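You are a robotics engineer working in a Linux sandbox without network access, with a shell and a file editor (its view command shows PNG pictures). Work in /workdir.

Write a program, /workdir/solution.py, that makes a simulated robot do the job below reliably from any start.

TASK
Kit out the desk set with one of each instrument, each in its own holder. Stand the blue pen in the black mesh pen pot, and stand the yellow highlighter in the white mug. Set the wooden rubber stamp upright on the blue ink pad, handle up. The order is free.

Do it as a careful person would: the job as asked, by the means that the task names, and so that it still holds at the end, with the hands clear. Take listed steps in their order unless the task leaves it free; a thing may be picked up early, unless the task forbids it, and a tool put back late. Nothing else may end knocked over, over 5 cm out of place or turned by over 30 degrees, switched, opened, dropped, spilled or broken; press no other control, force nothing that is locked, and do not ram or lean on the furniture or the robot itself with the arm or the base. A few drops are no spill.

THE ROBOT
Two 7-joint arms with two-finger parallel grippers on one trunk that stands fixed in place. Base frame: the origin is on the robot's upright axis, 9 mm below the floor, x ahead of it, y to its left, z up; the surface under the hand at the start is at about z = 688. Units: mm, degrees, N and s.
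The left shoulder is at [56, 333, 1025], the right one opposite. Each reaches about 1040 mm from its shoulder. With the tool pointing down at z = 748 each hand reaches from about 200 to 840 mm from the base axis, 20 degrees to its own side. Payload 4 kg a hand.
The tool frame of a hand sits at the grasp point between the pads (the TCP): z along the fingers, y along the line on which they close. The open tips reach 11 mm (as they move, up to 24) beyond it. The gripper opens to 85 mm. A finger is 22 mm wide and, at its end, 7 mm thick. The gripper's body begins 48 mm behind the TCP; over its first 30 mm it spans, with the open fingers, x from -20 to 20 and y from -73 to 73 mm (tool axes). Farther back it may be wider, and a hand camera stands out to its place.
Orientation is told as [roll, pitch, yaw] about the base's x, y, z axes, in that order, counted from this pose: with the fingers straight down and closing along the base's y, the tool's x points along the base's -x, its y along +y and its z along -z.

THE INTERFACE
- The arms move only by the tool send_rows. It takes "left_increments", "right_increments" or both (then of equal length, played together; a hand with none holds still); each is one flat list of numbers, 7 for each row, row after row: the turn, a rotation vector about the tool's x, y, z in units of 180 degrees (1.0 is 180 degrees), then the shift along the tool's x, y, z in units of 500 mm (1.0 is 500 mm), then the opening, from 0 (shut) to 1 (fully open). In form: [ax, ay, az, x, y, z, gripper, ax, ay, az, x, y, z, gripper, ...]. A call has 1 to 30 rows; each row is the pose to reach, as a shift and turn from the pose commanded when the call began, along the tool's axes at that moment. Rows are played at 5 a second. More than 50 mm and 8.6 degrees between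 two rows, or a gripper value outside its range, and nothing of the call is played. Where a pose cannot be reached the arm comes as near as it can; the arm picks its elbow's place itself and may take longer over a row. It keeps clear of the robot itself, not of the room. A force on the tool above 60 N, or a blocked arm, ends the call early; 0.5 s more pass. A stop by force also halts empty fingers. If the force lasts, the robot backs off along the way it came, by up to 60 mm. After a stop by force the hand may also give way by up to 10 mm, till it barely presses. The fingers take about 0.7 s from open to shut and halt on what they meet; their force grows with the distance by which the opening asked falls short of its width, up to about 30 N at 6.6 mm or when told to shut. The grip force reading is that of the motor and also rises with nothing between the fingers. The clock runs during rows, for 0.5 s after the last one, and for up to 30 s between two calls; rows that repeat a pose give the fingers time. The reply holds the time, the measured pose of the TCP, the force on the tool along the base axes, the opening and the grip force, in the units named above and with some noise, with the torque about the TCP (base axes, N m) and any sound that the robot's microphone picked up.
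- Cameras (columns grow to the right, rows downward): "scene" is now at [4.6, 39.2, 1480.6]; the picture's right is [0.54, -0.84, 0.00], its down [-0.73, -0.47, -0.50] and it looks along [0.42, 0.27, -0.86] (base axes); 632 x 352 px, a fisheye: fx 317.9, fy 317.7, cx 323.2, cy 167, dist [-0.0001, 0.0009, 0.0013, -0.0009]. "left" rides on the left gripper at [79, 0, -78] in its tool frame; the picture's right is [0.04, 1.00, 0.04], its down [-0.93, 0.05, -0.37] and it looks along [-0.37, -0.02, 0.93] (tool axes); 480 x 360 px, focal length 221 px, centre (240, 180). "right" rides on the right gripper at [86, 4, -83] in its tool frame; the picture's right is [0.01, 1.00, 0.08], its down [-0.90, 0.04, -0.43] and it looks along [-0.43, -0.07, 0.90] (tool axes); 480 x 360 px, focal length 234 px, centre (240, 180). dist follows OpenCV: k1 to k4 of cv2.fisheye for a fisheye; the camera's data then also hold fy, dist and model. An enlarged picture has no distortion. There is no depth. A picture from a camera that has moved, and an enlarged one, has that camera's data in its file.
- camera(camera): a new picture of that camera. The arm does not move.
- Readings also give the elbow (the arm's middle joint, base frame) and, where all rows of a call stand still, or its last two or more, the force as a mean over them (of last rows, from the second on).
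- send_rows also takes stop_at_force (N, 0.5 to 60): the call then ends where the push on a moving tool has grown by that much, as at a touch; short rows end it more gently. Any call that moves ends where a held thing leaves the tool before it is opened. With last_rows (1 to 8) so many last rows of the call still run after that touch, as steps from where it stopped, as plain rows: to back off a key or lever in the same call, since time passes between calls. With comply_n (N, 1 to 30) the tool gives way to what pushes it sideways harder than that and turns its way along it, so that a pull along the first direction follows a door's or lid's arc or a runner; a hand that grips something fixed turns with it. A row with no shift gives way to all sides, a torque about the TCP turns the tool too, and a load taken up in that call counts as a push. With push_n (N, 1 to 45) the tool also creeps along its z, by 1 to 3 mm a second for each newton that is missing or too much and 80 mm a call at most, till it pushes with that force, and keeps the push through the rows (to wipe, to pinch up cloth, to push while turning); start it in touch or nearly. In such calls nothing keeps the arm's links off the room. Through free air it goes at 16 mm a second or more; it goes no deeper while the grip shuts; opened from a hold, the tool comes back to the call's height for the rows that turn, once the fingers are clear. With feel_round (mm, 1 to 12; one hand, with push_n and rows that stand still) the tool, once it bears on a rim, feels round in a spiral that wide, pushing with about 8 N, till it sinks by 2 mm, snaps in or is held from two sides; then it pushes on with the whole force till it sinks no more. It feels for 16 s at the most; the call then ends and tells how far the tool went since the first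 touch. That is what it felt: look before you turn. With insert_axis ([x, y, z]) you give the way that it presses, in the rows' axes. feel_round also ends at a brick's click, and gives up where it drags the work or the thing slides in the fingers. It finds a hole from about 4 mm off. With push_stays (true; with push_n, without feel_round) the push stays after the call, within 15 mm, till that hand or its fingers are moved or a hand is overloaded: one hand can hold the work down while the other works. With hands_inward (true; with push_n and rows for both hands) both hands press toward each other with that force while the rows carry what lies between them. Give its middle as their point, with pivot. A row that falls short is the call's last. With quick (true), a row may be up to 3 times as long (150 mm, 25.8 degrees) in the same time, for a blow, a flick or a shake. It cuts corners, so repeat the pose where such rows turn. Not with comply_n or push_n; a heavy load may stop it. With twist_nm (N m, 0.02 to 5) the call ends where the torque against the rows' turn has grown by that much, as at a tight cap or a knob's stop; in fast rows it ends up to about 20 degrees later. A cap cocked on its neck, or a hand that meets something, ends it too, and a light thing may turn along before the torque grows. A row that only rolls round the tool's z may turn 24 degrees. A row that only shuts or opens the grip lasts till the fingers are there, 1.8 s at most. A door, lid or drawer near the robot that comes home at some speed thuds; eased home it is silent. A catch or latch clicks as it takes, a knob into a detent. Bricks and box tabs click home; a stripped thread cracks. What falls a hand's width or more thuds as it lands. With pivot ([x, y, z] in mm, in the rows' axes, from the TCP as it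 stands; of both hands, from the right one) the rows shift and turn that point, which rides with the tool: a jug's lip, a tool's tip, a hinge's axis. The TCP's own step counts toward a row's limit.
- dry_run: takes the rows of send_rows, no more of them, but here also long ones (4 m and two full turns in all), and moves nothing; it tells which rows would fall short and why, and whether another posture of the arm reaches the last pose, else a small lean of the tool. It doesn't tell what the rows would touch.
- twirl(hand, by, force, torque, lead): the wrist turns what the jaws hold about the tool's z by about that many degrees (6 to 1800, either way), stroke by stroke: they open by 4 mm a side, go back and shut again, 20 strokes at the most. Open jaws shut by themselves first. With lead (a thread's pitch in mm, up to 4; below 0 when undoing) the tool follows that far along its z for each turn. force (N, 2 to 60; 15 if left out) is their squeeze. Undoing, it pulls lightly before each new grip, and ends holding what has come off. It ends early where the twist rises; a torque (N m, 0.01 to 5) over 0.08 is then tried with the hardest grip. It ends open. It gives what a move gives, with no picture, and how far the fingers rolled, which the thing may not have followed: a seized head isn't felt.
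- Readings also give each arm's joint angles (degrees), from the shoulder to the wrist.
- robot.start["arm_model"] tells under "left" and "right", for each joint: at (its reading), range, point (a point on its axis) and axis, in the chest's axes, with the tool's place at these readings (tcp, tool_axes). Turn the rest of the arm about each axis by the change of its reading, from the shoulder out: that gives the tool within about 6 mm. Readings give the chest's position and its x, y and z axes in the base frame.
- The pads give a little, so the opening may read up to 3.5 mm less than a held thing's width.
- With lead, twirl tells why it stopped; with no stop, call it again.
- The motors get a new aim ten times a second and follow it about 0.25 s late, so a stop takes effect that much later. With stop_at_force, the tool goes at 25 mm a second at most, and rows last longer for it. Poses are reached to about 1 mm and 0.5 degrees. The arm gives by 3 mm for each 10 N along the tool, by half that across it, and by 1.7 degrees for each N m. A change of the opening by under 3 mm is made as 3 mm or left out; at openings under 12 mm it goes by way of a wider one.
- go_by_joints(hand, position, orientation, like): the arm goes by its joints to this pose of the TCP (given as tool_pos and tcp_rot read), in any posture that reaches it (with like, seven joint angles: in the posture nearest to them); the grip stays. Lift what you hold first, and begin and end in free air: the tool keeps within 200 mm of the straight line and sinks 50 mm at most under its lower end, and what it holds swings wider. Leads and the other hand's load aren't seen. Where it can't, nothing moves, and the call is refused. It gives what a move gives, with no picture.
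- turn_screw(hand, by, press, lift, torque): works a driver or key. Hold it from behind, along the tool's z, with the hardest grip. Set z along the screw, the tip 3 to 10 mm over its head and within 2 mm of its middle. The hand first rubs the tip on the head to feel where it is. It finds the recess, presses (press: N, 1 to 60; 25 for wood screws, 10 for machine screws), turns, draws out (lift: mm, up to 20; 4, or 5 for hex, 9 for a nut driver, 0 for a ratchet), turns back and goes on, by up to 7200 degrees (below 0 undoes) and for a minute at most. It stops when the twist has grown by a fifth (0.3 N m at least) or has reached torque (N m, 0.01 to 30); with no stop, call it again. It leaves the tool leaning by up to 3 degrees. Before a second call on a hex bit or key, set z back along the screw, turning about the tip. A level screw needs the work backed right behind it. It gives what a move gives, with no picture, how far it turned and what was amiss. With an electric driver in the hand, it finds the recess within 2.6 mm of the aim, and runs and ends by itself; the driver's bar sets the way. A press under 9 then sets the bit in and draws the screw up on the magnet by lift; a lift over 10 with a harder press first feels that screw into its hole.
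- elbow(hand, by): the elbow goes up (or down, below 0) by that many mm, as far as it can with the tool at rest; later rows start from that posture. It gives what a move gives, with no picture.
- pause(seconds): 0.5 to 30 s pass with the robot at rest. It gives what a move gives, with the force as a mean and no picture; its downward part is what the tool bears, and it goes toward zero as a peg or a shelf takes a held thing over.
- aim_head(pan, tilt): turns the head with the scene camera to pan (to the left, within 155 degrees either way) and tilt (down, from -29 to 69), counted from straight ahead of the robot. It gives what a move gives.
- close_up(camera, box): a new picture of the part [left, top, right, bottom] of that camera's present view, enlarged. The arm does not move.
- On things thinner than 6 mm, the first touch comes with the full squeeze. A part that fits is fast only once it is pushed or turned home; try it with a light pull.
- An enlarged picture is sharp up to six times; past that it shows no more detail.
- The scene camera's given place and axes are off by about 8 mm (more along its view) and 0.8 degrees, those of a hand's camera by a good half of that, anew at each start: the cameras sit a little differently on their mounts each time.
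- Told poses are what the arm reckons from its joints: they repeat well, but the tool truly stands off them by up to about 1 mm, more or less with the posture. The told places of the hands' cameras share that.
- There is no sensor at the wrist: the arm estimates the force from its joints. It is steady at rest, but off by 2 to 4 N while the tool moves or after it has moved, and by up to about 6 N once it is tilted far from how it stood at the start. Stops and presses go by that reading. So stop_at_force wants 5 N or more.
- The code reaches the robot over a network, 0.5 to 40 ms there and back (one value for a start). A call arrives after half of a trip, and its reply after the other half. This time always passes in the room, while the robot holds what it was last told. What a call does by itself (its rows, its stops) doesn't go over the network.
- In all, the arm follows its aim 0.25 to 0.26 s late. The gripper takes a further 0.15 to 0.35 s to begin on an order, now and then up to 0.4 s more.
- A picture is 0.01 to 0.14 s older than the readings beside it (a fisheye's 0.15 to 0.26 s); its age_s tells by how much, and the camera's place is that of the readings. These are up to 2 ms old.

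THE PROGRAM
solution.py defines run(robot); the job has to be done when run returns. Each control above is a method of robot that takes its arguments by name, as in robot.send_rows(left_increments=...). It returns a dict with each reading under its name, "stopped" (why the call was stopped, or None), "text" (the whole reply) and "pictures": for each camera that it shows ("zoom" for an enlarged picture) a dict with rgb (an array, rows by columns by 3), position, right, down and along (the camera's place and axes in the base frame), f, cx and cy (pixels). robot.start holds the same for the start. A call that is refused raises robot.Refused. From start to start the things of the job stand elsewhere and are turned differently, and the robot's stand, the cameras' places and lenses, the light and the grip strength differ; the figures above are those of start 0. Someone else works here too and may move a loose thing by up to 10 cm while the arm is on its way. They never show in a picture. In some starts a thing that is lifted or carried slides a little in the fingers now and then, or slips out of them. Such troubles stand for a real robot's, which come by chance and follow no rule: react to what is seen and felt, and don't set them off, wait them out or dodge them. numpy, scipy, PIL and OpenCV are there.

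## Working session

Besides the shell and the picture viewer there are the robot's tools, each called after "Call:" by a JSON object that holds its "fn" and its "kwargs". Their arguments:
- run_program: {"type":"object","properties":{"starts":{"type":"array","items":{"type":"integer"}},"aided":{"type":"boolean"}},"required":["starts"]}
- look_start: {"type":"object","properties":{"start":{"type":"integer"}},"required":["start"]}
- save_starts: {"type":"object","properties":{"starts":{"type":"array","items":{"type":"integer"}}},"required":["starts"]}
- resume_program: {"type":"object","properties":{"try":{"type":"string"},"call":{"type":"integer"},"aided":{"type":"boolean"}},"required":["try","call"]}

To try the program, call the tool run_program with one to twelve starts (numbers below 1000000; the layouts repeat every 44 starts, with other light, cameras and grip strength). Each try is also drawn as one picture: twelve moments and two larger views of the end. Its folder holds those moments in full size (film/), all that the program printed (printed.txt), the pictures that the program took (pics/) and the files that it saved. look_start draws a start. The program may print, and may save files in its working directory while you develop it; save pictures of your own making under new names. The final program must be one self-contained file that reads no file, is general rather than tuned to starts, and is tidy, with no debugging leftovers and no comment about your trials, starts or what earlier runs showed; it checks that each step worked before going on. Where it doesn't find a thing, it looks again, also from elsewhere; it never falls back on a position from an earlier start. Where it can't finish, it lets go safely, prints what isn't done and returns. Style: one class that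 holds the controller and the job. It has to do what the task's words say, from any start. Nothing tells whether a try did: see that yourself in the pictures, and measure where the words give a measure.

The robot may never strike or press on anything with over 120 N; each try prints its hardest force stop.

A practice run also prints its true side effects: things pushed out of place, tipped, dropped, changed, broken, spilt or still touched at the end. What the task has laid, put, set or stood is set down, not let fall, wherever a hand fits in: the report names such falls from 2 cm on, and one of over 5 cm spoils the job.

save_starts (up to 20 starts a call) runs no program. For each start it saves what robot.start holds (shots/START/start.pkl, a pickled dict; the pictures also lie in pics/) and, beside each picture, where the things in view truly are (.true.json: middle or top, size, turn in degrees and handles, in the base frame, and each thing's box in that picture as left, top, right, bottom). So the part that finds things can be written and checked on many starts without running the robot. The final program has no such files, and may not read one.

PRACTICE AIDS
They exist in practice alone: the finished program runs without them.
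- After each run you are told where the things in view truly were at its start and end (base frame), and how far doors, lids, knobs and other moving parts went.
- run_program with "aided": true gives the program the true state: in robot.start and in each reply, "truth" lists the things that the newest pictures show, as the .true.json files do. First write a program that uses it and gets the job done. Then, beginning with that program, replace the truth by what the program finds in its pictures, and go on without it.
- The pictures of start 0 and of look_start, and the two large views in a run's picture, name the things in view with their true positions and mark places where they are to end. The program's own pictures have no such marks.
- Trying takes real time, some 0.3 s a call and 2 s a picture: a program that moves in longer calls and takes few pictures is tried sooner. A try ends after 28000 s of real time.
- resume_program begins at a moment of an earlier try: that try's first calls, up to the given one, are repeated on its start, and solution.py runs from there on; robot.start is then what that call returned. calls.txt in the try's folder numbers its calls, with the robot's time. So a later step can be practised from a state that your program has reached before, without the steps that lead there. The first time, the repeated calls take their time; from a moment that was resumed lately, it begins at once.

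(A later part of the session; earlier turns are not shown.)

```bash
cd /workdir && cat src/b_ctrl.py src/c_map.py
```

```text
class DeskKitter:
    """The controller and the job."""

    def __init__(self, robot):
        self.robot = robot
        self.readings = robot.start
        self.arms = {hand: read_arm(robot.start, hand) for hand in SIDE}
        self.opening = {hand: FULLY_OPEN for hand in SIDE}
        self.held = {hand: None for hand in SIDE}  # the held thing, in the tool's frame
        self.mount_error = {camera: np.zeros(6) for camera in (*SIDE, "scene")}
        self.top = Record(height=0.0)  # the cabinet top; once found, also its yaw, front and back
        self.things = {}
        shoulders = [prism(arm.points[[1]], 1080, 60) for arm in self.arms.values()]
        self.obstacles = {"trunk": [prism(corners((-150, 125), (-450, 450), [0]), 695),
                                    prism(corners((-150, 0), (-50, 50), [0]), 1560), *shoulders]}
        self.astray = set(HOLDER)  # instruments that have to be looked for
        self.fallen = set()  # instruments that slipped and have not been set down since
        self.done = set()
        self.tried = Counter()  # how often each grip has been used
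        self.missed = Counter()  # how often each instrument was sought in vain
        self.random = np.random.default_rng(0)

    # ------------------------------------------------------------ readings

    def pose(self, hand):
        turned = Rotation.from_euler("xyz", self.readings[f"{hand}_tcp_rot"], degrees=True)
        return np.array(self.readings[f"{hand}_tool_pos"]), turned.as_matrix() @ FINGERS_DOWN

    def joints(self, hand):
        return np.array(self.readings[f"{hand}_joint angles"])

    def gap(self, hand):
        return float(np.clip(self.readings[f"{hand}_finger_gap"], 0, FULLY_OPEN))

    def body(self, hand):
        """Centres and radii of the balls that fill an arm as it stands."""
        arm = self.arms[hand]
        centres, radii = arm_balls(arm, self.joints(hand), hand_balls(arm, self.gap(hand)))
        return centres[0] + self.pose(hand)[0] - forward(arm, self.joints(hand))[0], radii

    # ------------------------------------------------------------ cameras

    def view_from(self, camera, picture):
        """A picture as brightness and white-balanced colour, with what the robot hides marked."""
        smooth = blur(picture["rgb"], 0.8) + 5
        red, blue = (np.log(smooth[..., k] / smooth[..., 1]) for k in (0, 2))
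        greyish = (np.abs(red) < 0.25) & (np.abs(blue + 0.07) < 0.3) & (smooth[..., 1] > 45)
        if greyish.any():
            red, blue = red - np.median(red[greyish]), blue - np.median(blue[greyish])
        view = Record(camera=camera, told_place=np.array(picture["position"], float),
                      told_axes=np.column_stack([picture[k] for k in ("right", "down", "along")]),
                      f=picture["f"], centre=np.array([picture["cx"], picture["cy"]]) - 0.5,
                      grey=np.log(smooth.mean(axis=2) + 10), chroma=np.hypot(red, blue),
                      hue=np.degrees(np.arctan2(blue, red)), clear=np.ones(red.shape, np.float32),
                      bodies=[self.body(hand) for hand in SIDE])
        self.locate_view(view)
        return view

    @staticmethod
    def corrected(view, error):
        twist = Rotation.from_rotvec(error[3:], degrees=True).as_matrix()
        return changed(view, place=view.told_place + view.told_axes @ error[:3],
                       axes=view.told_axes @ twist)

    def locate_view(self, view):
        """Applies what is known of the camera's mount error to a view."""
        true = self.corrected(view, self.mount_error[view.camera])
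        view.place, view.axes = true.place, true.axes
        view.clear[:] = 1
        for hand, (centres, radii) in zip(SIDE, view.bodies):
            radii = radii + (0 if hand == view.camera else 6)
            depth = (centres - view.place) @ view.axes[:, 2]
            ahead = depth > radii + 10
            for (x, y), radius in zip(project(view, centres[ahead]), (radii / depth)[ahead]):
                cv2.circle(view.clear, (round(x), round(y)), round(radius * view.f), 0, -1)

    def snap(self, hand):
        return self.view_from(hand, self.robot.camera(camera=hand)["pictures"][hand])

    def zoom(self, camera, point, radius):
        """A list with an enlarged view of the ball round a point; empty if that is out of sight."""
        picture = self.robot.start["pictures"][camera]
        if camera == "scene":
            sight = unit(point - picture["position"])
            tilt = np.clip(np.degrees(np.arcsin(-sight[2])), -25, 68)
            self.readings = self.robot.aim_head(pan=float(heading(sight)), tilt=float(tilt))
            picture = self.robot.camera(camera=camera)["pictures"][camera]
        else:
            arm, (tcp, tool) = self.arms[camera], self.pose(camera)
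            point = arm.tcp + arm.tool @ tool.T @ (point - tcp)
        axes = np.array([picture[k] for k in ("right", "down", "along")])
        local = axes @ (point - picture["position"])
        if local[2] < 30:
            return []
        size = np.array(picture["rgb"].shape[1::-1], float)
        middle = np.array([picture["cx"], picture["cy"]]) + picture["f"] * local[:2] / local[2]
        if np.any(middle < 0) or np.any(middle > size):
            return []
        half = np.clip(picture["f"] * radius / local[2], 32, size[1] / 2)
        half = half * np.array([1 if camera == "scene" else 4 / 3, 1])
        middle = np.clip(middle, half, size - half)
        box = np.clip(np.r_[middle - half, middle + half], 0, np.r_[size, size])
        reply = self.robot.close_up(camera=camera, box=box.tolist())
        return [self.view_from(camera, reply["pictures"]["zoom"])]

    def look(self, point, radius):
        """Enlarged views of a place by all cameras that have it in sight."""
        return [view for camera in self.mount_error for view in self.zoom(camera, point, radius)]

    def finger_edges(self, hand, view):
        """Finds the edges of the open pads in a view: their points, pixels and pixel normals."""
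        tcp, tool = self.pose(hand)
        half, tip = self.gap(hand) / 2, finger_reach(self.gap(hand))
        edges = [([-11, half, tip - 30], [-11, half, tip - 4]), ([-7, half, tip], [7, half, tip]),
                 ([10.2, half + 1, tip - 0.8], [10.2, half + 6, tip - 0.8])]
        points, normals = [], []
        for side, ends in product((-1, 1), edges):
            line = tcp + (np.linspace(*ends, 10) * [1, side, 1]) @ tool.T
            first, last = project(view, line[[0, -1]])
            normal = unit((last - first)[::-1] * [1, -1])
            inside = project(view, tcp + tool @ [0, side * (half + 3), tip - 18])
            points.append(line)
            normals.append(np.tile(normal * np.sign(normal @ (first - inside)), (10, 1)))
        points, normals = np.vstack(points), np.vstack(normals)

        def contrast(pixels, width):
            grey = blur(view.grey, width / 1.5)
            return sample(grey, pixels + width * normals) - sample(grey, pixels - width * normals)

        shift = np.zeros(3)
        for span, step, width in ((14, 1.0, 3.0), (1.5, 0.25, 1.5)):
            steps = np.arange(-span, span + step / 2, step)
            shifts = shift + corners(steps, steps, 1.4 * steps) @ view.axes.T
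            score = np.tanh(contrast(project(view, points + shifts[:, None]), width) / 0.3)
            shift = shifts[score.mean(axis=1).argmax()]
        pixels = project(view, points + shift)
        offsets = np.arange(-4, 4.1, 0.25)
        profile = contrast(pixels + offsets[:, None, None] * normals, 1.5)
        sharp = profile.max(axis=0) > 0.08
        pixels = pixels + offsets[profile.argmax(axis=0), None] * normals
        return Record(view=view, points=points[sharp], pixels=pixels[sharp], normals=normals[sharp])

    def calibrate(self, fingers, spot):
        """Finds the cameras' mount errors together with the ink pad's rectangle.

        Each hand camera must see its own fingers where they are, and all cameras the same pad.
        """
        cameras = list(self.mount_error)
        spread = np.concatenate([np.array([4, 4, 6, 0.4, 0.4, 0.4]) * (1 if c in SIDE else 2)
                                 for c in cameras])
        rims = []
        for view, line in spot.sightings:
            closed = np.vstack([line, line[:1]])
            run = np.r_[0, np.cumsum(np.linalg.norm(np.diff(closed, axis=0), axis=1))]
            even = np.linspace(0, run[-1], 48, endpoint=False)
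            rims.append((view, np.column_stack([np.interp(even, run, c) for c in closed.T])))

        def misfit(values):
            errors = dict(zip(cameras, (values[6:] * spread).reshape(-1, 6)))
            place, yaw, half = values[:3], values[3], values[4:6]
            terms = []
            for edges in fingers:
                view = self.corrected(edges.view, errors[edges.view.camera])
                off = np.sum((project(view, edges.points) - edges.pixels) * edges.normals, axis=1)
                terms.append(off / view.f * 250)
            for view, rim in rims:
                view = self.corrected(view, errors[view.camera])
                flat = ((onto_level(view, rim, place[2]) - place) @ turn(UP, yaw))[:, :2]
                off = (np.abs(flat) - half).max(axis=1)
                terms.append((off - 0.9 * off.mean()) / (1 + 1 / pixels_per_mm(view, place)))
            terms = np.concatenate(terms)
            return np.r_[np.sign(terms) * np.sqrt(np.log1p(terms ** 2)), values[6:]]

        known = np.concatenate([self.mount_error[c] for c in cameras]) / spread
        first = np.r_[spot.place, spot.yaw, spot.length / 2, spot.width / 2, known]
        values = least_squares(misfit, first, x_scale="jac", ftol=1e-5, max_nfev=60).x
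        self.mount_error = dict(zip(cameras, (values[6:] * spread).reshape(-1, 6)))
        self.things[PAD] = Record(name=PAD, place=values[:3], axes=turn(UP, values[3]),
                                  size=2 * values[4])

    # ------------------------------------------------------------ finding things

    def from_front(self, points):
        return points @ turn(UP, self.top.yaw)[:, 0] - self.top.front

    def on_top(self, points, margin=0.0):
        """Whether points lie between the cabinet's front edge and the wall."""
        depth = self.from_front(points)
        return (depth > margin) & (depth < self.top.back - self.top.front - margin)

    def in_tray(self, points, margin=0.0):
        tray = self.things["tray"]
        half = tray.size * np.array([0.5, TRAY_WIDTH / 2])
        return (np.abs((points - tray.place) @ tray.axes)[..., :2] < half - margin).all(axis=-1)

    def find_top(self, views):
        """The cabinet top: a strip round the pad, paler than the floor and darker than the wall."""
        pad, step = self.things[PAD].place, 4
        height = pad[2] - PAD_TOP
        grid = level_grid([650, 0, height], 0, 600, 640, step)
        rise, count = 0.0, 0.0
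        for view in views:
            grey, seen = level_picture(view, grid)
            rise = rise + seen * np.tanh(np.gradient(blur(grey, 1.5), axis=0) / 0.04)
            count = count + seen
        rise = rise / np.maximum(count, 1)
        depths, best = np.arange(150, 1150, 2.0), (-np.inf,)
        for yaw in np.arange(-25, 25.1, 0.5):
            ahead, across = turn(UP, yaw)[:2, :2].T
            lines = depths[:, None, None] * ahead + np.arange(-560, 561, 8)[:, None] * across
            score = sample(rise, ((lines - grid[0, 0, :2]) / step)[..., ::-1]).mean(axis=1)
            front, back = depths[:, None], depths[None]
            valid = (np.abs(back - front - 450) < 90) & (front < pad[:2] @ ahead - 60)
            valid &= back > pad[:2] @ ahead + 60
            score = np.sqrt(np.maximum(score, 0))
            total = valid * (score[:, None] + score[None])
            near, far = np.unravel_index(total.argmax(), total.shape)
            best = max(best, (total.max(), yaw, depths[near], depths[far]))
        _, yaw, front, back = best
        self.top = Record(height=height, yaw=yaw, front=front, back=back)
        strip = [corners(span, (-2000, 2000), [0]) @ turn(UP, yaw).T
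                 for span in ((front - 40, back), (back - 6, back + 900))]
        self.obstacles["cabinet"] = [prism(strip[0], height)]
        self.obstacles["wall"] = [prism(strip[1], 3000)]

    @staticmethod
    def rim_evidence(name, views, x, y, foot, radius):
        rim = circle(1.0, count=60)
        points = [x, y, foot + CUP_SLENDERNESS * radius - RIM_LINE[name]] + rim * (radius - 1.2)
        return line_evidence(views, points, rim, 3.5, 1 if name == MUG else -1).mean()

    def find_cup(self, name, views, middle, reach, radii=np.arange(31, 49, 0.75)):
        """Finds the mug's pale rim or the pen pot's dark rim; returns how clearly it shows."""
        sign, step = (1 if name == MUG else -1), 1.5
        foot, guesses = self.top.height + TRAY_FLOOR, []
        for radius in radii:
            level = [*middle[:2], foot + CUP_SLENDERNESS * radius - RIM_LINE[name]]
            grid = level_grid(level, 0, reach + radius, reach + radius, step)
            ring = np.linalg.norm(level_grid([0, 0, 0], 0, radius + 4, radius + 4, step), axis=2)
            ring = np.exp(-0.5 * ((ring - radius + 1.2) / step) ** 2)
            lines, count = 0.0, 0.0
            for view in views:
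                grey, seen = level_picture(view, grid)
                thin = np.tanh(sign * (blur(grey, 0.8) - blur(grey, 3)) / 0.1)
                shade = np.tanh(sign * (grey - np.median(view.grey[view.clear > 0.5])) / 0.3)
                lines, count = lines + seen * (thin + 0.5 * shade), count + seen
            score = cv2.filter2D(lines / np.maximum(count, 1), -1, ring / ring.sum())
            likely = self.on_top(grid, radius) if name == MUG else self.in_tray(grid, radius - 10)
            for allowed in (likely, self.on_top(grid, 2 * radius)):
                cell = np.where(allowed, score, -9).argmax()
                guesses.append(np.r_[grid.reshape(-1, 3)[cell, :2], foot, radius])
        first = max(guesses, key=lambda guess: self.rim_evidence(name, views, *guess))

        def misfit(values):
            return (values[2] - foot) ** 2 / 3000 - self.rim_evidence(name, views, *values)

        fit = local_minimum(misfit, first, 1)
        x, y, seen_foot, radius = fit.x
        radius = float(np.clip(radius, min(radii), max(radii)))
        return Record(name=name, place=np.array([x, y, foot]), radius=radius, seen_foot=seen_foot,
                      rim=foot + CUP_SLENDERNESS * radius, match=-fit.fun)

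    def find_handle(self, mug, views):
        """The direction in which the mug's handle, a pale arch, stands out."""
        arch = np.array([[1.2, 0, 2.02], [1.4, 0, 2.02], [1.6, 0, 1.95], [1.75, 0, 1.8]])
        frames = turn(UP, np.arange(0, 360, 4))
        points = mug.place + (arch * mug.radius) @ frames.transpose(0, 2, 1)
        score = line_evidence(views, points, frames[:, None, :, 1], 11, 1).mean(axis=1)
        return frames[score.argmax(), :, 0]

    def note_cup(self, cup):
        self.things[cup.name] = cup
        self.obstacles[cup.name] = [prism(cup.place + circle(cup.radius), cup.rim, wall=5)]
        if cup.name == MUG:
            arch = cup.place + np.outer([1, 1.8], cup.handle) * cup.radius
            self.obstacles["handle"] = [prism(arch, cup.rim - 10, 8)]

    def note_pad(self, pad):
        """Maps the pad with its lid, which lies open towards the middle of the tray."""
        lid = np.sign(pad.axes[:, 1] @ (self.things["tray"].place - pad.place))
        tin = on_thing(pad, corners((-0.54, 0.54), (-0.36 * lid, 1.08 * lid), [0]))
        self.things[PAD], self.obstacles[PAD] = pad, [prism(tin, pad.place[2] + 2)]

    def find_tray(self, views):
        """Fits the tray's rim: two sides, the closed end by the pad, and an end that is cut low."""
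        pad = self.things[PAD]
        side, back = np.linspace(-0.47, 0.47, 30), np.linspace(-0.45, 0.45, 24) * TRAY_WIDTH
        stubs = np.outer([-1, 1], np.linspace(0.4, 0.48, 6)).ravel() * TRAY_WIDTH
        rim = np.vstack([corners(side, [-TRAY_WIDTH / 2, TRAY_WIDTH / 2], [TRAY_HEIGHT]),
                         corners([-0.5], back, [TRAY_HEIGHT]),
                         corners([0.5], stubs, [TRAY_HEIGHT])])
        normals = np.where(np.abs(rim[:, :1]) == 0.5, [1, 0, 0], [0, 1, 0]) * np.sign(rim)

        def evidence(x, y, yaw, length):
            axes = turn(UP, yaw)
            points = [x, y, self.top.height] + (rim * length - normals) @ axes.T
            return line_evidence(views, points, normals @ axes.T, 2.5, 1).mean()

        step, reach, guesses = 2.5, np.array([26, 44]), []
        for length, flip, skew in product(range(280, 421, 6), (0, 180), range(-8, 9, 2)):
            yaw = heading(pad.axes[:, 0]) + flip + skew
            middle = pad.place + 0.18 * length * turn(UP, yaw)[:, 0]
            middle[2] = self.top.height + TRAY_HEIGHT * length
            grid = level_grid(middle, yaw, 285, 275, step)
            lines = np.zeros((2, *grid.shape[:2]), np.float32)
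            for view in views:
                grey, seen = level_picture(view, grid)
                for k, shape in enumerate(((9, 1), (1, 9))):
                    streak = cv2.blur(grey, shape)
                    lines[k] += seen * np.tanh((streak - cv2.blur(streak, (5, 5))) / 0.05)
            corner, (rows, columns) = np.array(grid.shape[:2]) // 2 - reach, 2 * reach + 1
            cells = corner + np.round(rim[:, :2] * length / step).astype(int)
            score = sum(lines[int(normal[1] != 0), x:x + rows, y:y + columns]
                        for (x, y), normal in zip(cells, normals))
            place = grid[tuple(corner + np.unravel_index(score.argmax(), score.shape))]
            guesses.append((score.max(), *place[:2], yaw, length))
        fits = [local_minimum(lambda values: -evidence(*values), guess[1:], steps)
                for guess in sorted(guesses)[-8:] for steps in ([2, 2, 1, 4], [-3, -3, -1, -4])]
        best = min(fits, key=lambda fit: fit.fun)
        x, y, yaw, length = best.x
        self.things["tray"] = tray = Record(place=np.array([x, y, self.top.height]), size=length,
                                            axes=turn(UP, yaw), match=-best.fun)
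        edge, high = TRAY_WIDTH / 2 - 0.004, self.top.height + TRAY_HEIGHT * length
        walls = [corners([-0.496], (-edge, edge), [0])]
        for sign in (-1, 1):
            walls += [corners((-0.496, 0.496), [sign * edge], [0]),
                      corners([0.496], (sign * edge, sign * 0.7 * edge), [0])]
        self.obstacles["tray"] = [prism(on_thing(tray, wall), high, 1.5) for wall in walls]
        lip = on_thing(tray, corners([0.496], (-edge, edge), [0]))
        self.obstacles["tray"].append(prism(lip, self.top.height + 0.06 * length, 1.5))

    def find_clutter(self, scans):
        """Maps what else stands on the top: the blue file, the sponge, and anything tall."""
        views, height = sum(scans, []), self.top.height
        grid = level_grid([600, 0, height], 0, 450, 1150, 4)
        blue, count = 0.0, 0.0
        for view in views:
            pixels = project(view, grid)
            seen = sample(view.clear, pixels) > 0.99
            blue = blue + seen * sample(colour_mask(view, BLUE, 1.6), pixels)
            count = count + seen
        covered = ((count > 0) & (blue > 0.7 * count) & self.on_top(grid)).astype(np.uint8)
        covered = cv2.morphologyEx(covered, cv2.MORPH_OPEN, disc(3))
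        self.obstacles[FILE] = [prism(grid[tuple(line.astype(int).T[::-1])], height + 355, 3)
                                for line in outlines(covered, 110)]
        self.obstacles[SPONGE] = []
        for spot in triangulate(SPONGE, views, height + 10, height + 50, 6)[:1]:
            view, line = min(spot.sightings, key=lambda s: np.linalg.norm(s[0].place - spot.place))
            outline = onto_level(view, line, spot.place[2])
            self.obstacles[SPONGE] = [prism(outline, spot.place[2] + 6, 2)]
        self.obstacles[TALL] = self.tall_things(scans)

    def tall_things(self, scans):
        """Obstacles round whatever stereo vision shows to stand well above the top, unmapped."""
        height, points = self.top.height, np.zeros((0, 3))
        levels = height + np.r_[-700, -450, -300, -200, -130, -80, -40, np.arange(-12, 370, 6)]
        for scan in scans:
            for before, view, after in zip(scan, scan[1:], scan[2:]):
                found = stereo_points(view, (before, after), levels)
                behind = onto_level(view, project(view, found), height)
                points = np.vstack([points, found[self.from_front(behind) > 15]])
        points = points[self.on_top(points, 15) & (points[:, 2] > height + 125)]
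        for block in self.obstacles[FILE]:
            points = points[prism_distance(block, points) > 25]
        cells = tuple(np.clip(points[:, :2] / 4 + 300, 0, 599).astype(int).T)
        taken = np.zeros((600, 600), np.uint8)
        taken[cells] = 1
        group = cv2.connectedComponents(cv2.dilate(taken, disc(2)))[1][cells]
        clusters = [points[group == label] for label in np.flatnonzero(np.bincount(group) > 60)]
        return [prism(cluster, cluster[:, 2].max() + 20, 12) for cluster in clusters
                if cluster[:, 2].min() < height + 260]

    def without_lookalikes(self, name, view):
        """The view with the other things of about an instrument's colour blanked out."""
        parts = []
        for other in set(LOOKALIKES[name]) & set(self.obstacles):
            if other in CLUTTER:
                parts += [np.array([[*corner, z] for corner in block.outline
                                    for z in np.linspace(self.top.height, block.top, 5)])
                          for block in self.obstacles[other]]
            else:
                parts += [on_thing(self.things[other], part) for part in coloured_parts(other)]
        kept = distance_from(covered_by(view, parts)) > 0.012 * view.f
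        return changed(view, clear=view.clear * kept, chroma=view.chroma * kept)

    def unobstructed(self, thing, views):
        """The views in which nothing mapped hides much of a thing, its own holder apart."""
        points = thing_balls(thing)[:, :3]
        skip = (thing.name, HOLDER.get(thing.name), "cabinet", "trunk")

        def in_sight(view):
            lines = points[:, None] + unit(view.place - points)[:, None] * np.c_[12:400:3]
            return np.mean((self.clearance(lines, 0, skip) > 0) & shows(view, points))

        return [view for view in views if in_sight(view) > 0.6]

    def measure(self, name, spot):
        """The pose and size of a thing at a spot, whichever way it stands or lies."""
        views = sorted((view for view, _ in spot.sightings),
                       key=lambda view: unit(spot.place - view.place)[2])[:4]
        known = self.things.get(name)
        stretch = 0.0 if known else 0.1
        if name in ROD:
            start, end = ROD[name].coloured
            size = known.size if known else (spot.length - 3) / (end - start)
            axes = turn(UP, spot.yaw)
            rod = Record(name=name, place=spot.place - axes[:, 0] * size * (start + end) / 2,
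                         axes=axes, size=size, cup=None)
            rod = fit_outline(rod, views, (9, 9, 9), (0, 20, 20), stretch, axes, spot.place, 14)
            rod.axes = rod_axes(rod.axes[:, 0])
            thing = max(rod, turned_round(rod), key=lambda way: mark_evidence(way, views))
            resting = self.top.height + grip_width(thing) / 2
        else:
            size = known.size if known else 78.0
            ways = (np.eye(3), turn([1, 0, 0], 90), turn([0, 1, 0], 108))
            guesses = [Record(name=name, place=spot.place - 0.42 * size * axes[:, 2], axes=axes,
                              size=size, cup=None)
                       for way, span in zip(ways, (180, 360, 360))
                       for axes in turn(UP, np.arange(0, span, 15)) @ way]
            thing = max((fit_outline(guess, views, (9, 9, 9), (8, 8, 20), stretch)
                         for guess in likeliest(guesses, views, 25)[:3]), key=lambda fit: fit.match)
            resting = self.top.height
        if thing.axes[2, 2] < 0.993:
            return thing
        thing.axes = turn(UP, heading(thing.axes[:, 0]))
        if abs(thing.place[2] - resting) < 8:
            thing.place[2] = resting
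        return fit_outline(thing, views, (5, 5, 0), (0, 0, 10), stretch)

    def find_loose(self, name, views):
        """The instrument as it lies about on the cabinet in these views, or None."""
        def plausible(spot):
            slender = spot.length / spot.width
            inside = any(prism_distance(block, spot.place) < 0
                         for kind in CLUTTER for block in self.obstacles[kind])
            return (slender < 3 if name == STAMP else slender > 3.5) and not inside

        height = self.top.height
        views = [changed(self.without_lookalikes(name, view), clear=view.clear) for view in views]
        spots = triangulate(name, views, height - 10, height + 150, 9 if name == STAMP else 6)
        spots = [spot for spot in spots if self.on_top(spot.place, -20) and plausible(spot)]
        fits = [self.measure(name, spot) for spot in spots[:3]]
        fits = [fit for fit in fits if fit.match > GOOD_MATCH]
        return max(fits, key=lambda fit: fit.match, default=None)

    def find_at_cup(self, rod, cup, views):
        """The rod as it stands in the cup, or leans on it from outside, in these views; or None."""
        views = [over_rim(view, cup) for view in views]
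        floor = cup.place + CUP_FLOOR[cup.name] * UP
        depth, guesses = cup.rim - floor[2], []
        stances = [(0, 0), *product([0.78], (0, 11, 19, 27, 34)), (1.15, 0), (1.15, -18)]
        for (offset, lean), yaw, end in product(stances, range(0, 360, 20), (1, -1)):
            upward = turn(UP, yaw) @ turn([0, 1, 0], lean)[:, 2]
            at_rim = floor + turn(UP, yaw) @ [offset * cup.radius, 0, depth]
            place = at_rim + upward * (rod.size / 2 - depth / upward[2])
            guesses.append(changed(rod, place=place, axes=rod_axes(end * upward)))
        fits = [fit_outline(guess, views, (5, 9, 9), (0, 10, 10), frame=guess.axes)
                for guess in likeliest(guesses, views, 1.3 * cup.radius)[:3]]
        for fit in sorted(fits, key=lambda fit: -fit.match):
            low, high = sorted(along_rod(fit, [-0.5, 0.5]) - floor, key=lambda end: end[2])
            if fit.match > 0.8 * GOOD_MATCH and low[2] < depth / 2 and high[2] > depth - 8:
                halfway = low + (high - low) * (depth / 2 - low[2]) / (high - low)[2]
                seated = np.hypot(*halfway[:2]) < cup.radius - 4
                return changed(fit, axes=rod_axes(fit.axes[:, 0]), cup=cup, seated=seated)
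        return None

    def find_on_pad(self, stamp, pad, views):
        """The stamp as it stands upright on the pad in these views, or None."""
        guesses = [changed(stamp, place=pad.place, axes=turn(UP, yaw) @ pad.axes)
                   for yaw in range(0, 180, 15)]
        fit = fit_outline(likeliest(guesses, views, 20)[0], views, (9, 9, 4), (5, 5, 15))
        rubber = on_thing(fit, corners((-0.37, 0.37), (-0.18, 0.18), [0]))
        within = np.abs((rubber - pad.place) @ pad.axes) < [0.5 * pad.size, 0.32 * pad.size, 10]
        return changed(fit, seated=True) if within.all() and fit.match > GOOD_MATCH else None

    def note(self, thing):
        self.things[thing.name] = thing
        self.obstacles[thing.name] = thing_prisms(thing)
        self.astray.discard(thing.name)

    def find_at_holder(self, name, holder, views):
        """The instrument as it stands at a holder in these views, or None."""
        place = self.things[holder].place
        views = [view for view in views if shows(view, place + 70 * UP)[0]]
        views = sorted(views, key=lambda view: -pixels_per_mm(view, place))[:4]
        if name not in self.things or len(views) < 2:
            return None
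        if name in ROD:
            self.follow_holder(holder, views)
        find = self.find_at_cup if name in ROD else self.find_on_pad
        views = [self.without_lookalikes(name, view) for view in views]
        return find(self.things[name], self.things[holder], views)

    def seen_at_holder(self, name, views):
        """Whether the views show the instrument at its own holder.

        If it is properly seated it counts as done, unless it fell there: then it is set down anew.
        """
        found = self.find_at_holder(name, HOLDER[name], views)
        if found:
            self.note(found)
            if found.seated and name not in self.fallen:
                self.done.add(name)
            self.fallen.discard(name)
        return found is not None

    def follow_holder(self, name, views):
        """Finds a holder again, in case that it has been moved; returns whether it was seen."""
        holder = self.things[name]
        if name != PAD:
            for reach in (8, 120):
                cup = self.find_cup(name, views, holder.place, reach, [holder.radius])
                if cup.match > max(0.4 * holder.match, CLEAR_RIM):
                    if np.linalg.norm(cup.place - holder.place) > 4:
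                        self.note_cup(changed(holder, place=cup.place))
                    return True
            return False
        for reach in (0, 100):
            shifts = level_grid([0, 0, 0], 0, reach, reach, 20).reshape(-1, 3)
            guesses = [holder] + [changed(holder, place=holder.place + shift) for shift in shifts]
            guess = likeliest(guesses, views, reach + 10)[0]
            pad = fit_outline(guess, views, (9, 9, 0), (0, 0, 10))
            if pad.match > 0.8 * GOOD_MATCH:
                self.note_pad(pad)
                return True
        return False
```

```bash
cd /workdir && cat src/d_move.py src/e_survey.py
```

```text
    # ------------------------------------------------------------ moving

    def clearance(self, centres, radii, skip=()):
        """The least distance of each set of balls from the obstacles that are not in skip."""
        return np.min([(prism_distance(block, centres) - radii).min(axis=-1)
                       for name, blocks in self.obstacles.items() if name not in skip
                       for block in blocks], axis=0)

    def arm_clearance(self, hand, joints, tool_balls):
        """The least distance of each posture from the mapped obstacles and from the other arm."""
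        centres, radii = arm_balls(self.arms[hand], joints, tool_balls)
        others, sizes = self.body(OTHER[hand])
        apart = (cdist(centres.reshape(-1, 3), others) - sizes).min(axis=1)
        apart = (apart.reshape(len(centres), -1) - radii).min(axis=1)
        return np.minimum(self.clearance(centres, radii), apart - 15)

    def hand_clearance(self, hand, places, axes, opening, skip):
        """The hand's least distance from obstacles at each pose; only its tips may meet the top."""
        balls = hand_balls(self.arms[hand], opening)
        centres = places[:, None] + balls[:, :3] @ axes.transpose(0, 2, 1)
        height = (centres[..., 2] - balls[:, 3] - self.top.height)[:, balls[:, 2] < -15]
        room = self.clearance(centres, balls[:, 3], ("cabinet", *skip))
        return np.minimum(room, height.min(axis=1))

    def rate(self, hand, places, axes, near, opening=FULLY_OPEN, rise=0.0, skip=()):
        """Rates coming straight down by rise onto each pose, starting from the joints near.

        Returns the costs, infinite where it can't be done, and the joints at the top of the way.
        """
        arm = self.arms[hand]
        room = np.min([self.hand_clearance(hand, places + lift * UP, axes, opening, skip)
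                       for lift in {0, 0.2 * rise, 0.5 * rise, rise}], axis=0)
        costs, postures = np.full(len(places), np.inf), np.zeros((len(places), 7))
        index = np.flatnonzero(room > LEAST_ROOM)
        if not len(index):
            return costs, postures
        places, axes = places[index], axes[index]
        near = np.broadcast_to(near, postures.shape)[index]
        wrist = np.array([[0, 0, -190, 42], [0, 0, -250, 48]])
        for swivel, flip in product((0, 22, -22), (1, -1)):
            guess = elbow_up_guess(arm, places, axes, swivel, flip)
            low, reached = refine_joints(arm, guess, places, axes)
            low = wrap(low)
            high, risen = refine_joints(arm, low, places + rise * UP, axes)
            both = np.array([low, high])
            play = np.minimum(joint_room(arm, both) - 4, both[..., 3] - 15).min(axis=0)
            space = np.min([self.arm_clearance(hand, joints, wrist) - 12 for joints in both], 0)
            bend = np.maximum((flip * both[..., 5]).min(axis=0), 1)
            cost = 100 / room[index] + 30 / play + 60 / space + 40 / bend
            cost += np.abs(high - near).sum(axis=1) / 100 + abs(swivel) / 20
            better = reached & risen & (play > 0) & (space > 0) & (cost < costs[index])
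            costs[index[better]], postures[index[better]] = cost[better], high[better]
        return costs, postures

    def exposure(self, hand, path):
        """How badly a slip on a path would end: worse from high up, by the edge, over the tray."""
        tcp, tool, _, _ = forward(self.arms[hand], path)
        load = tcp + tool @ middle_of(self.held[hand])
        harm = (load[:, 2] - self.top.height + 3 * np.maximum(130 - self.from_front(load), 0)
                + 80 * self.in_tray(load, -20))
        steps = np.linalg.norm(np.gradient(np.hstack([load, 2 * path]), axis=0), axis=1)
        return harm @ steps / 300

    def rate_way(self, hand, ends, line, balls):
        """A way between two postures with the TCP's stops at the points of line, and its costs."""
        arm = self.arms[hand]
        stops, reached = refine_joints(arm, np.linspace(*ends, len(line)), line)
        sound = reached & (joint_room(arm, stops) > 3) & (np.abs(stops[:, 5]) > 10)
        stops = np.vstack([ends[0], stops[sound], ends[1]])
        legs = np.abs(np.diff(stops, axis=0)).max(axis=1)
        path = np.vstack([np.linspace(stops[k], stops[k + 1], 2 + int(leg / 4))
                          for k, leg in enumerate(legs)])
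        room = self.arm_clearance(hand, path, balls)
        wanted = np.min(room[[0, -1]] - 3 + np.abs(path[:, None] - ends).max(axis=2) / 2, axis=1)
        risk = 20000 * max((1 / np.maximum(room, 1) - 1 / np.clip(wanted, 1, 40)).max(), 0)
        if room.min() < min(8, room[0] - 2, room[-1] - 2):
            risk = np.inf
        effort = legs.sum() + 5 * np.maximum(legs - 50, 0).sum()
        if self.held[hand]:
            effort += self.exposure(hand, path)
        return Record(line=line, stops=stops[1:][legs > 0.3], risk=risk, cost=risk + effort)

    def route(self, hand, goal):
        """Postures that lead to the goal: straight if there is room, else higher and further in.

        With a load, the stops are then shifted about by trial to keep it low and over the cabinet.
        """
        arm, ends, held = self.arms[hand], np.array([self.joints(hand), goal]), self.held[hand]
        balls = hand_balls(arm, self.gap(hand))
        balls = np.vstack([balls, thing_balls(held)]) if held else balls
        here, there = forward(arm, ends)[0]
        legs = max(np.ptp(ends, axis=0).max() / 45, np.linalg.norm(there - here) / 200)
        ways = []
        for pull, lift in sorted(product((0, 0.4, 0.9), (0, 50, 100, 160, 230, 310, 400)),
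                                 key=lambda detour: 400 * detour[0] + detour[1]):
            line = np.linspace(here, there, int(max(legs, 3 * pull)) + 2)
            line[:, 2] = np.maximum(line[:, 2], line[:, 2].min() + lift)
            line[1:-1, :2] += pull * ([380, 150 * SIDE[hand]] - line[1:-1, :2])
            ways.append(self.rate_way(hand, ends, line, balls))
            if ways[-1].risk == 0:
                break
        best = cheapest(ways, "there is no clear way for the arm")
        for k in range(70 * len(best.line) if held else 0):
            line = best.line.copy()
            line[k % len(line)] += self.random.normal([0, 0, -25], 30)
            best = cheapest([best, self.rate_way(hand, ends, line, balls)])
        return best.stops

    def take_posture(self, hand, joints, halvings=2):
        """Moves an arm by its joints; a move that the robot refuses is tried in two halves."""
        (tcp,), (tool,), _, _ = forward(self.arms[hand], joints)
        angles = Rotation.from_matrix(tool @ FINGERS_DOWN).as_euler("xyz", degrees=True)
        try:
            self.readings = self.robot.go_by_joints(
                hand=hand, position=tcp.tolist(), orientation=angles.tolist(), like=joints.tolist())
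        except self.robot.Refused:
            if not halvings:
                raise
            for stop in ((self.joints(hand) + joints) / 2, joints):
                self.take_posture(hand, stop, halvings - 1)
        self.check_grip(hand)
        if self.readings["stopped"]:
            raise RuntimeError(self.readings["stopped"])

    def travel(self, hand, goal):
        for joints in self.route(hand, goal):
            self.take_posture(hand, joints)

    def go_to(self, hand, place, axes):
        """Travels to a pose, if it is in reach; returns whether it was."""
        costs, postures = self.rate(hand, np.array([place], float), axes[None], np.zeros(7))
        if np.isfinite(costs[0]):
            self.travel(hand, postures[0])
        return np.isfinite(costs[0])

    def glide(self, hand, place, axes=None, step=15.0, **options):
        """Moves the tool straight, by step mm a row; returns why it was stopped, if it was."""
        tcp, tool = self.pose(hand)
        shift = tool.T @ (place - tcp)
        axes = tool if axes is None else axes
        twist = Rotation.from_matrix(tool.T @ axes).as_rotvec(degrees=True)
        count = min(int(max(np.linalg.norm(shift) / step, np.linalg.norm(twist) / 4)) + 1, 29)
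        shares = np.minimum(np.arange(1, count + 2) / count, 1)
        rows = np.outer(shares, np.r_[twist / 180, shift / 500, 0])
        rows[:, 6] = self.opening[hand] / FULLY_OPEN
        options[f"{hand}_increments"] = rows.ravel().tolist()
        self.readings = self.robot.send_rows(**options)
        self.check_grip(hand)
        return self.readings["stopped"]

    def rise(self, hand, by):
        self.glide(hand, self.pose(hand)[0] + by * UP, step=10)

    def descend(self, hand, place, beyond):
        """Lowers the tool until it touches, or is beyond place; returns its height above place.

        A touch well above place counts only when it is felt twice.
        """
        earlier = np.inf
        for _ in range(8):
            far = self.pose(hand)[0][2] - place[2] > 25
            goal = place + (14 if far else -beyond) * UP
            touched = self.glide(hand, goal, step=4 if far else 1.3, stop_at_force=TOUCH_FORCE)
            height = self.pose(hand)[0][2] - place[2]
            if height < 4 or (touched and height > earlier - 2):
                break
            if touched:
                earlier = height
                self.rise(hand, 4)
        return height

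    def set_fingers(self, hand, opening):
        self.opening[hand] = float(opening)
        row = [0.0] * 6 + [self.opening[hand] / FULLY_OPEN]
        self.readings = self.robot.send_rows(**{f"{hand}_increments": row * 4})

    def check_grip(self, hand):
        held = self.held[hand]
        if held and self.gap(hand) < 0.35 * grip_width(held):
            self.things[held.name] = carried(held, *self.pose(hand))
            self.held[hand] = None
            self.fallen.add(held.name)
            raise RuntimeError(f"the {held.name} has slipped from the fingers")

    def withdraw(self, hand):
        """Takes a hand high up to its own side, from where its camera watches the holders."""
        side, middle = SIDE[hand], self.things[PAD].place + [-30, 80, 60]
        tools = [slanted(-side * yaw, slant)
                 for yaw, slant in product((0, 20, 40, 60), (25, 35, 45, 55))]
        ways = product(corners((300, 380, 460), [500 * side], [SURVEY_HEIGHT + 30]), tools)
        places, axes = map(np.array, zip(*ways))
        costs, postures = self.rate(hand, places, axes, np.zeros(7))
        sights = unit(middle - places - axes @ self.arms[hand].camera)
        costs -= 30 * np.sum(sights * (axes @ CLEAR_SIGHT), axis=1)
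        if np.isinf(costs.min()):
            raise RuntimeError("there is no place for the hand to rest")
        self.travel(hand, postures[costs.argmin()])
        if self.held[hand] is None and self.opening[hand] < FULLY_OPEN:
            self.set_fingers(hand, FULLY_OPEN)

    # ------------------------------------------------------------ looking round

    def vantages(self, point):
        """Takes the hands in turn to where they look down on a point, and yields them there."""
        axes = np.array([slanted(*way) for way in product(range(-120, 121, 20), (12, 27, 42))])
        directions, taken = axes @ CLEAR_SIGHT, []
        for hand in sorted(SIDE, key=lambda hand: -SIDE[hand] * point[1]):
            places = point - axes @ (self.arms[hand].camera + 380 * CLEAR_SIGHT)
            for _ in range(2):
                costs, postures = self.rate(hand, places, axes, self.joints(hand))
                costs += 20 * directions[:, 2]
                for direction in taken:
                    costs[directions @ direction > 0.97] = np.inf
                if np.isinf(costs.min()):
                    break
                taken.append(directions[costs.argmin()])
                self.travel(hand, postures[costs.argmin()])
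                yield hand
            self.withdraw(hand)

    def sweep(self, hand):
        """Takes a hand along its half of the cabinet; returns its plain and its enlarged views."""
        top, plain, enlarged = self.top, [], []
        ahead = turn(UP, top.yaw)[:, 0]
        for k, y in enumerate(SIDE[hand] * np.arange(150, 791, 80)):
            depth = ((top.front + top.back) / 2 - y * ahead[1]) / ahead[0]
            middle, x = np.array([depth, y, top.height]), np.clip(depth - 150, 330, 500)
            slant = 17 + np.degrees(np.arctan2(depth - x - 50, SURVEY_HEIGHT + 100 - top.height))
            if not self.go_to(hand, [x + 25 * (-1) ** k, y, SURVEY_HEIGHT], slanted(0, slant)):
                continue
            plain.append(self.snap(hand))
            for offset in (-85, 85):
                enlarged += self.zoom(hand, middle + [offset, -80 * SIDE[hand], 0], 175)
        return plain, enlarged

    def first_sight_of_pad(self):
        """Raises the hands and looks, from several places if need be, until the ink pad is seen."""
        views = [self.snap(hand) for hand in SIDE]
        for hand in SIDE:
            x, y, _ = self.pose(hand)[0]
            self.glide(hand, np.array([min(x, 400), y, SURVEY_HEIGHT]), step=35)
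        for y, slant in ((150, 25), (220, 42), (300, 12), (400, 28), (520, 28)):
            for hand in sorted(SIDE, key=lambda hand: SIDE[hand] * self.pose(hand)[0][1]):
                self.go_to(hand, [400, y * SIDE[hand], SURVEY_HEIGHT], slanted(0, slant))
            views += [self.snap(hand) for hand in SIDE]
            for spot in triangulate(PAD, views, 500, 1000, 12):
                return spot, views
        raise RuntimeError("the ink pad is nowhere to be seen")

    def survey(self):
        """Calibrates the cameras and maps the cabinet top with all that is on it."""
        fingers = []
        for hand in SIDE:
            tcp, tool = self.pose(hand)
            for view in self.zoom(hand, tcp + 5 * tool[:, 2], 52):
                fingers.append(self.finger_edges(hand, view))
        spot, wide_views = self.first_sight_of_pad()
        pad_views, tray_views, tiles, scans = self.look(spot.place, 85), [], [], []

        def adjust():
            height = spot.place[2]
            spots = triangulate(PAD, pad_views, height - 60, height + 60, 12)
            self.calibrate(fingers, spots[0] if spots else spot)
            for view in wide_views + pad_views + tray_views + tiles:
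                self.locate_view(view)
            self.find_top(wide_views)

        adjust()
        for hand in SIDE:
            plain, enlarged = self.sweep(hand)
            scans.append(plain)
            wide_views += plain
            tiles += enlarged
            self.withdraw(hand)
            pad_views += self.zoom(hand, self.things[PAD].place, 75)
        adjust()
        self.find_clutter(scans)
        for offset in ([-30, 70, 40], [-70, 150, 40], [-30, -70, 40]):
            middle = self.things[PAD].place + offset
            for hand in self.vantages(middle):
                pad_views += self.zoom(hand, self.things[PAD].place, 70)
                tray_views += self.zoom(hand, middle, 200)
            adjust()
            if self.find_holders(tray_views):
                break
        else:
            raise RuntimeError("the mug or the pen pot is nowhere to be seen")
        for name in HOLDER:
            thing = self.find_loose(name, tiles + tray_views)
            if thing:
                self.note(thing)

    def find_holders(self, views):
        """Maps the tray with the pad and the cups; returns whether both cups were clearly seen."""
        pad = self.things[PAD]
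        mug = self.find_cup(MUG, views, pad.place, 260)
        if mug.match > 2 * CLEAR_RIM:  # it tells the top's height better than the pad does
            self.top.height += 0.7 * (mug.seen_foot - mug.place[2])
            self.obstacles["cabinet"][0].top = self.top.height
            mug = self.find_cup(MUG, views, mug.place, 8)
        self.find_tray(views)
        tray = self.things["tray"]
        pot = self.find_cup(POT, views, tray.place, 0.5 * tray.size)
        self.note_pad(pad)
        self.note_cup(changed(mug, handle=self.find_handle(mug, views)))
        self.note_cup(pot)
        return min(mug.match / 2, pot.match) > CLEAR_RIM

    def searches(self, name, glance):
        """Yields sets of views: of where an instrument was last, of the tray, and of the whole top.

        With glance, the first set is taken from where the hands are.
        """
        points = [np.array([*thing.place[:2], self.top.height + 20])
                  for thing in (self.things.get(name), self.things["tray"]) if thing]
        if glance:
            yield self.look(points[0], 200)
        for point in points:
            yield [view for hand in self.vantages(point) for view in self.zoom(hand, point, 180)]
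        views = []
        for hand in SIDE:
            views += sum(self.sweep(hand), [])
            self.withdraw(hand)
        yield views

    def search(self, name, glance=False):
        """Looks for an instrument, wherever it may have got to."""
        self.obstacles.pop(name, None)
        for views in self.searches(name, glance):
            if self.seen_at_holder(name, views):
                return
            thing = name in ROD and self.find_at_holder(name, MUG if name == PEN else POT, views)
            thing = thing or self.find_loose(name, views)
            if thing:
                self.note(thing)
                return
        self.missed[name] += 1
        raise RuntimeError(f"the {name} is nowhere to be seen")
```

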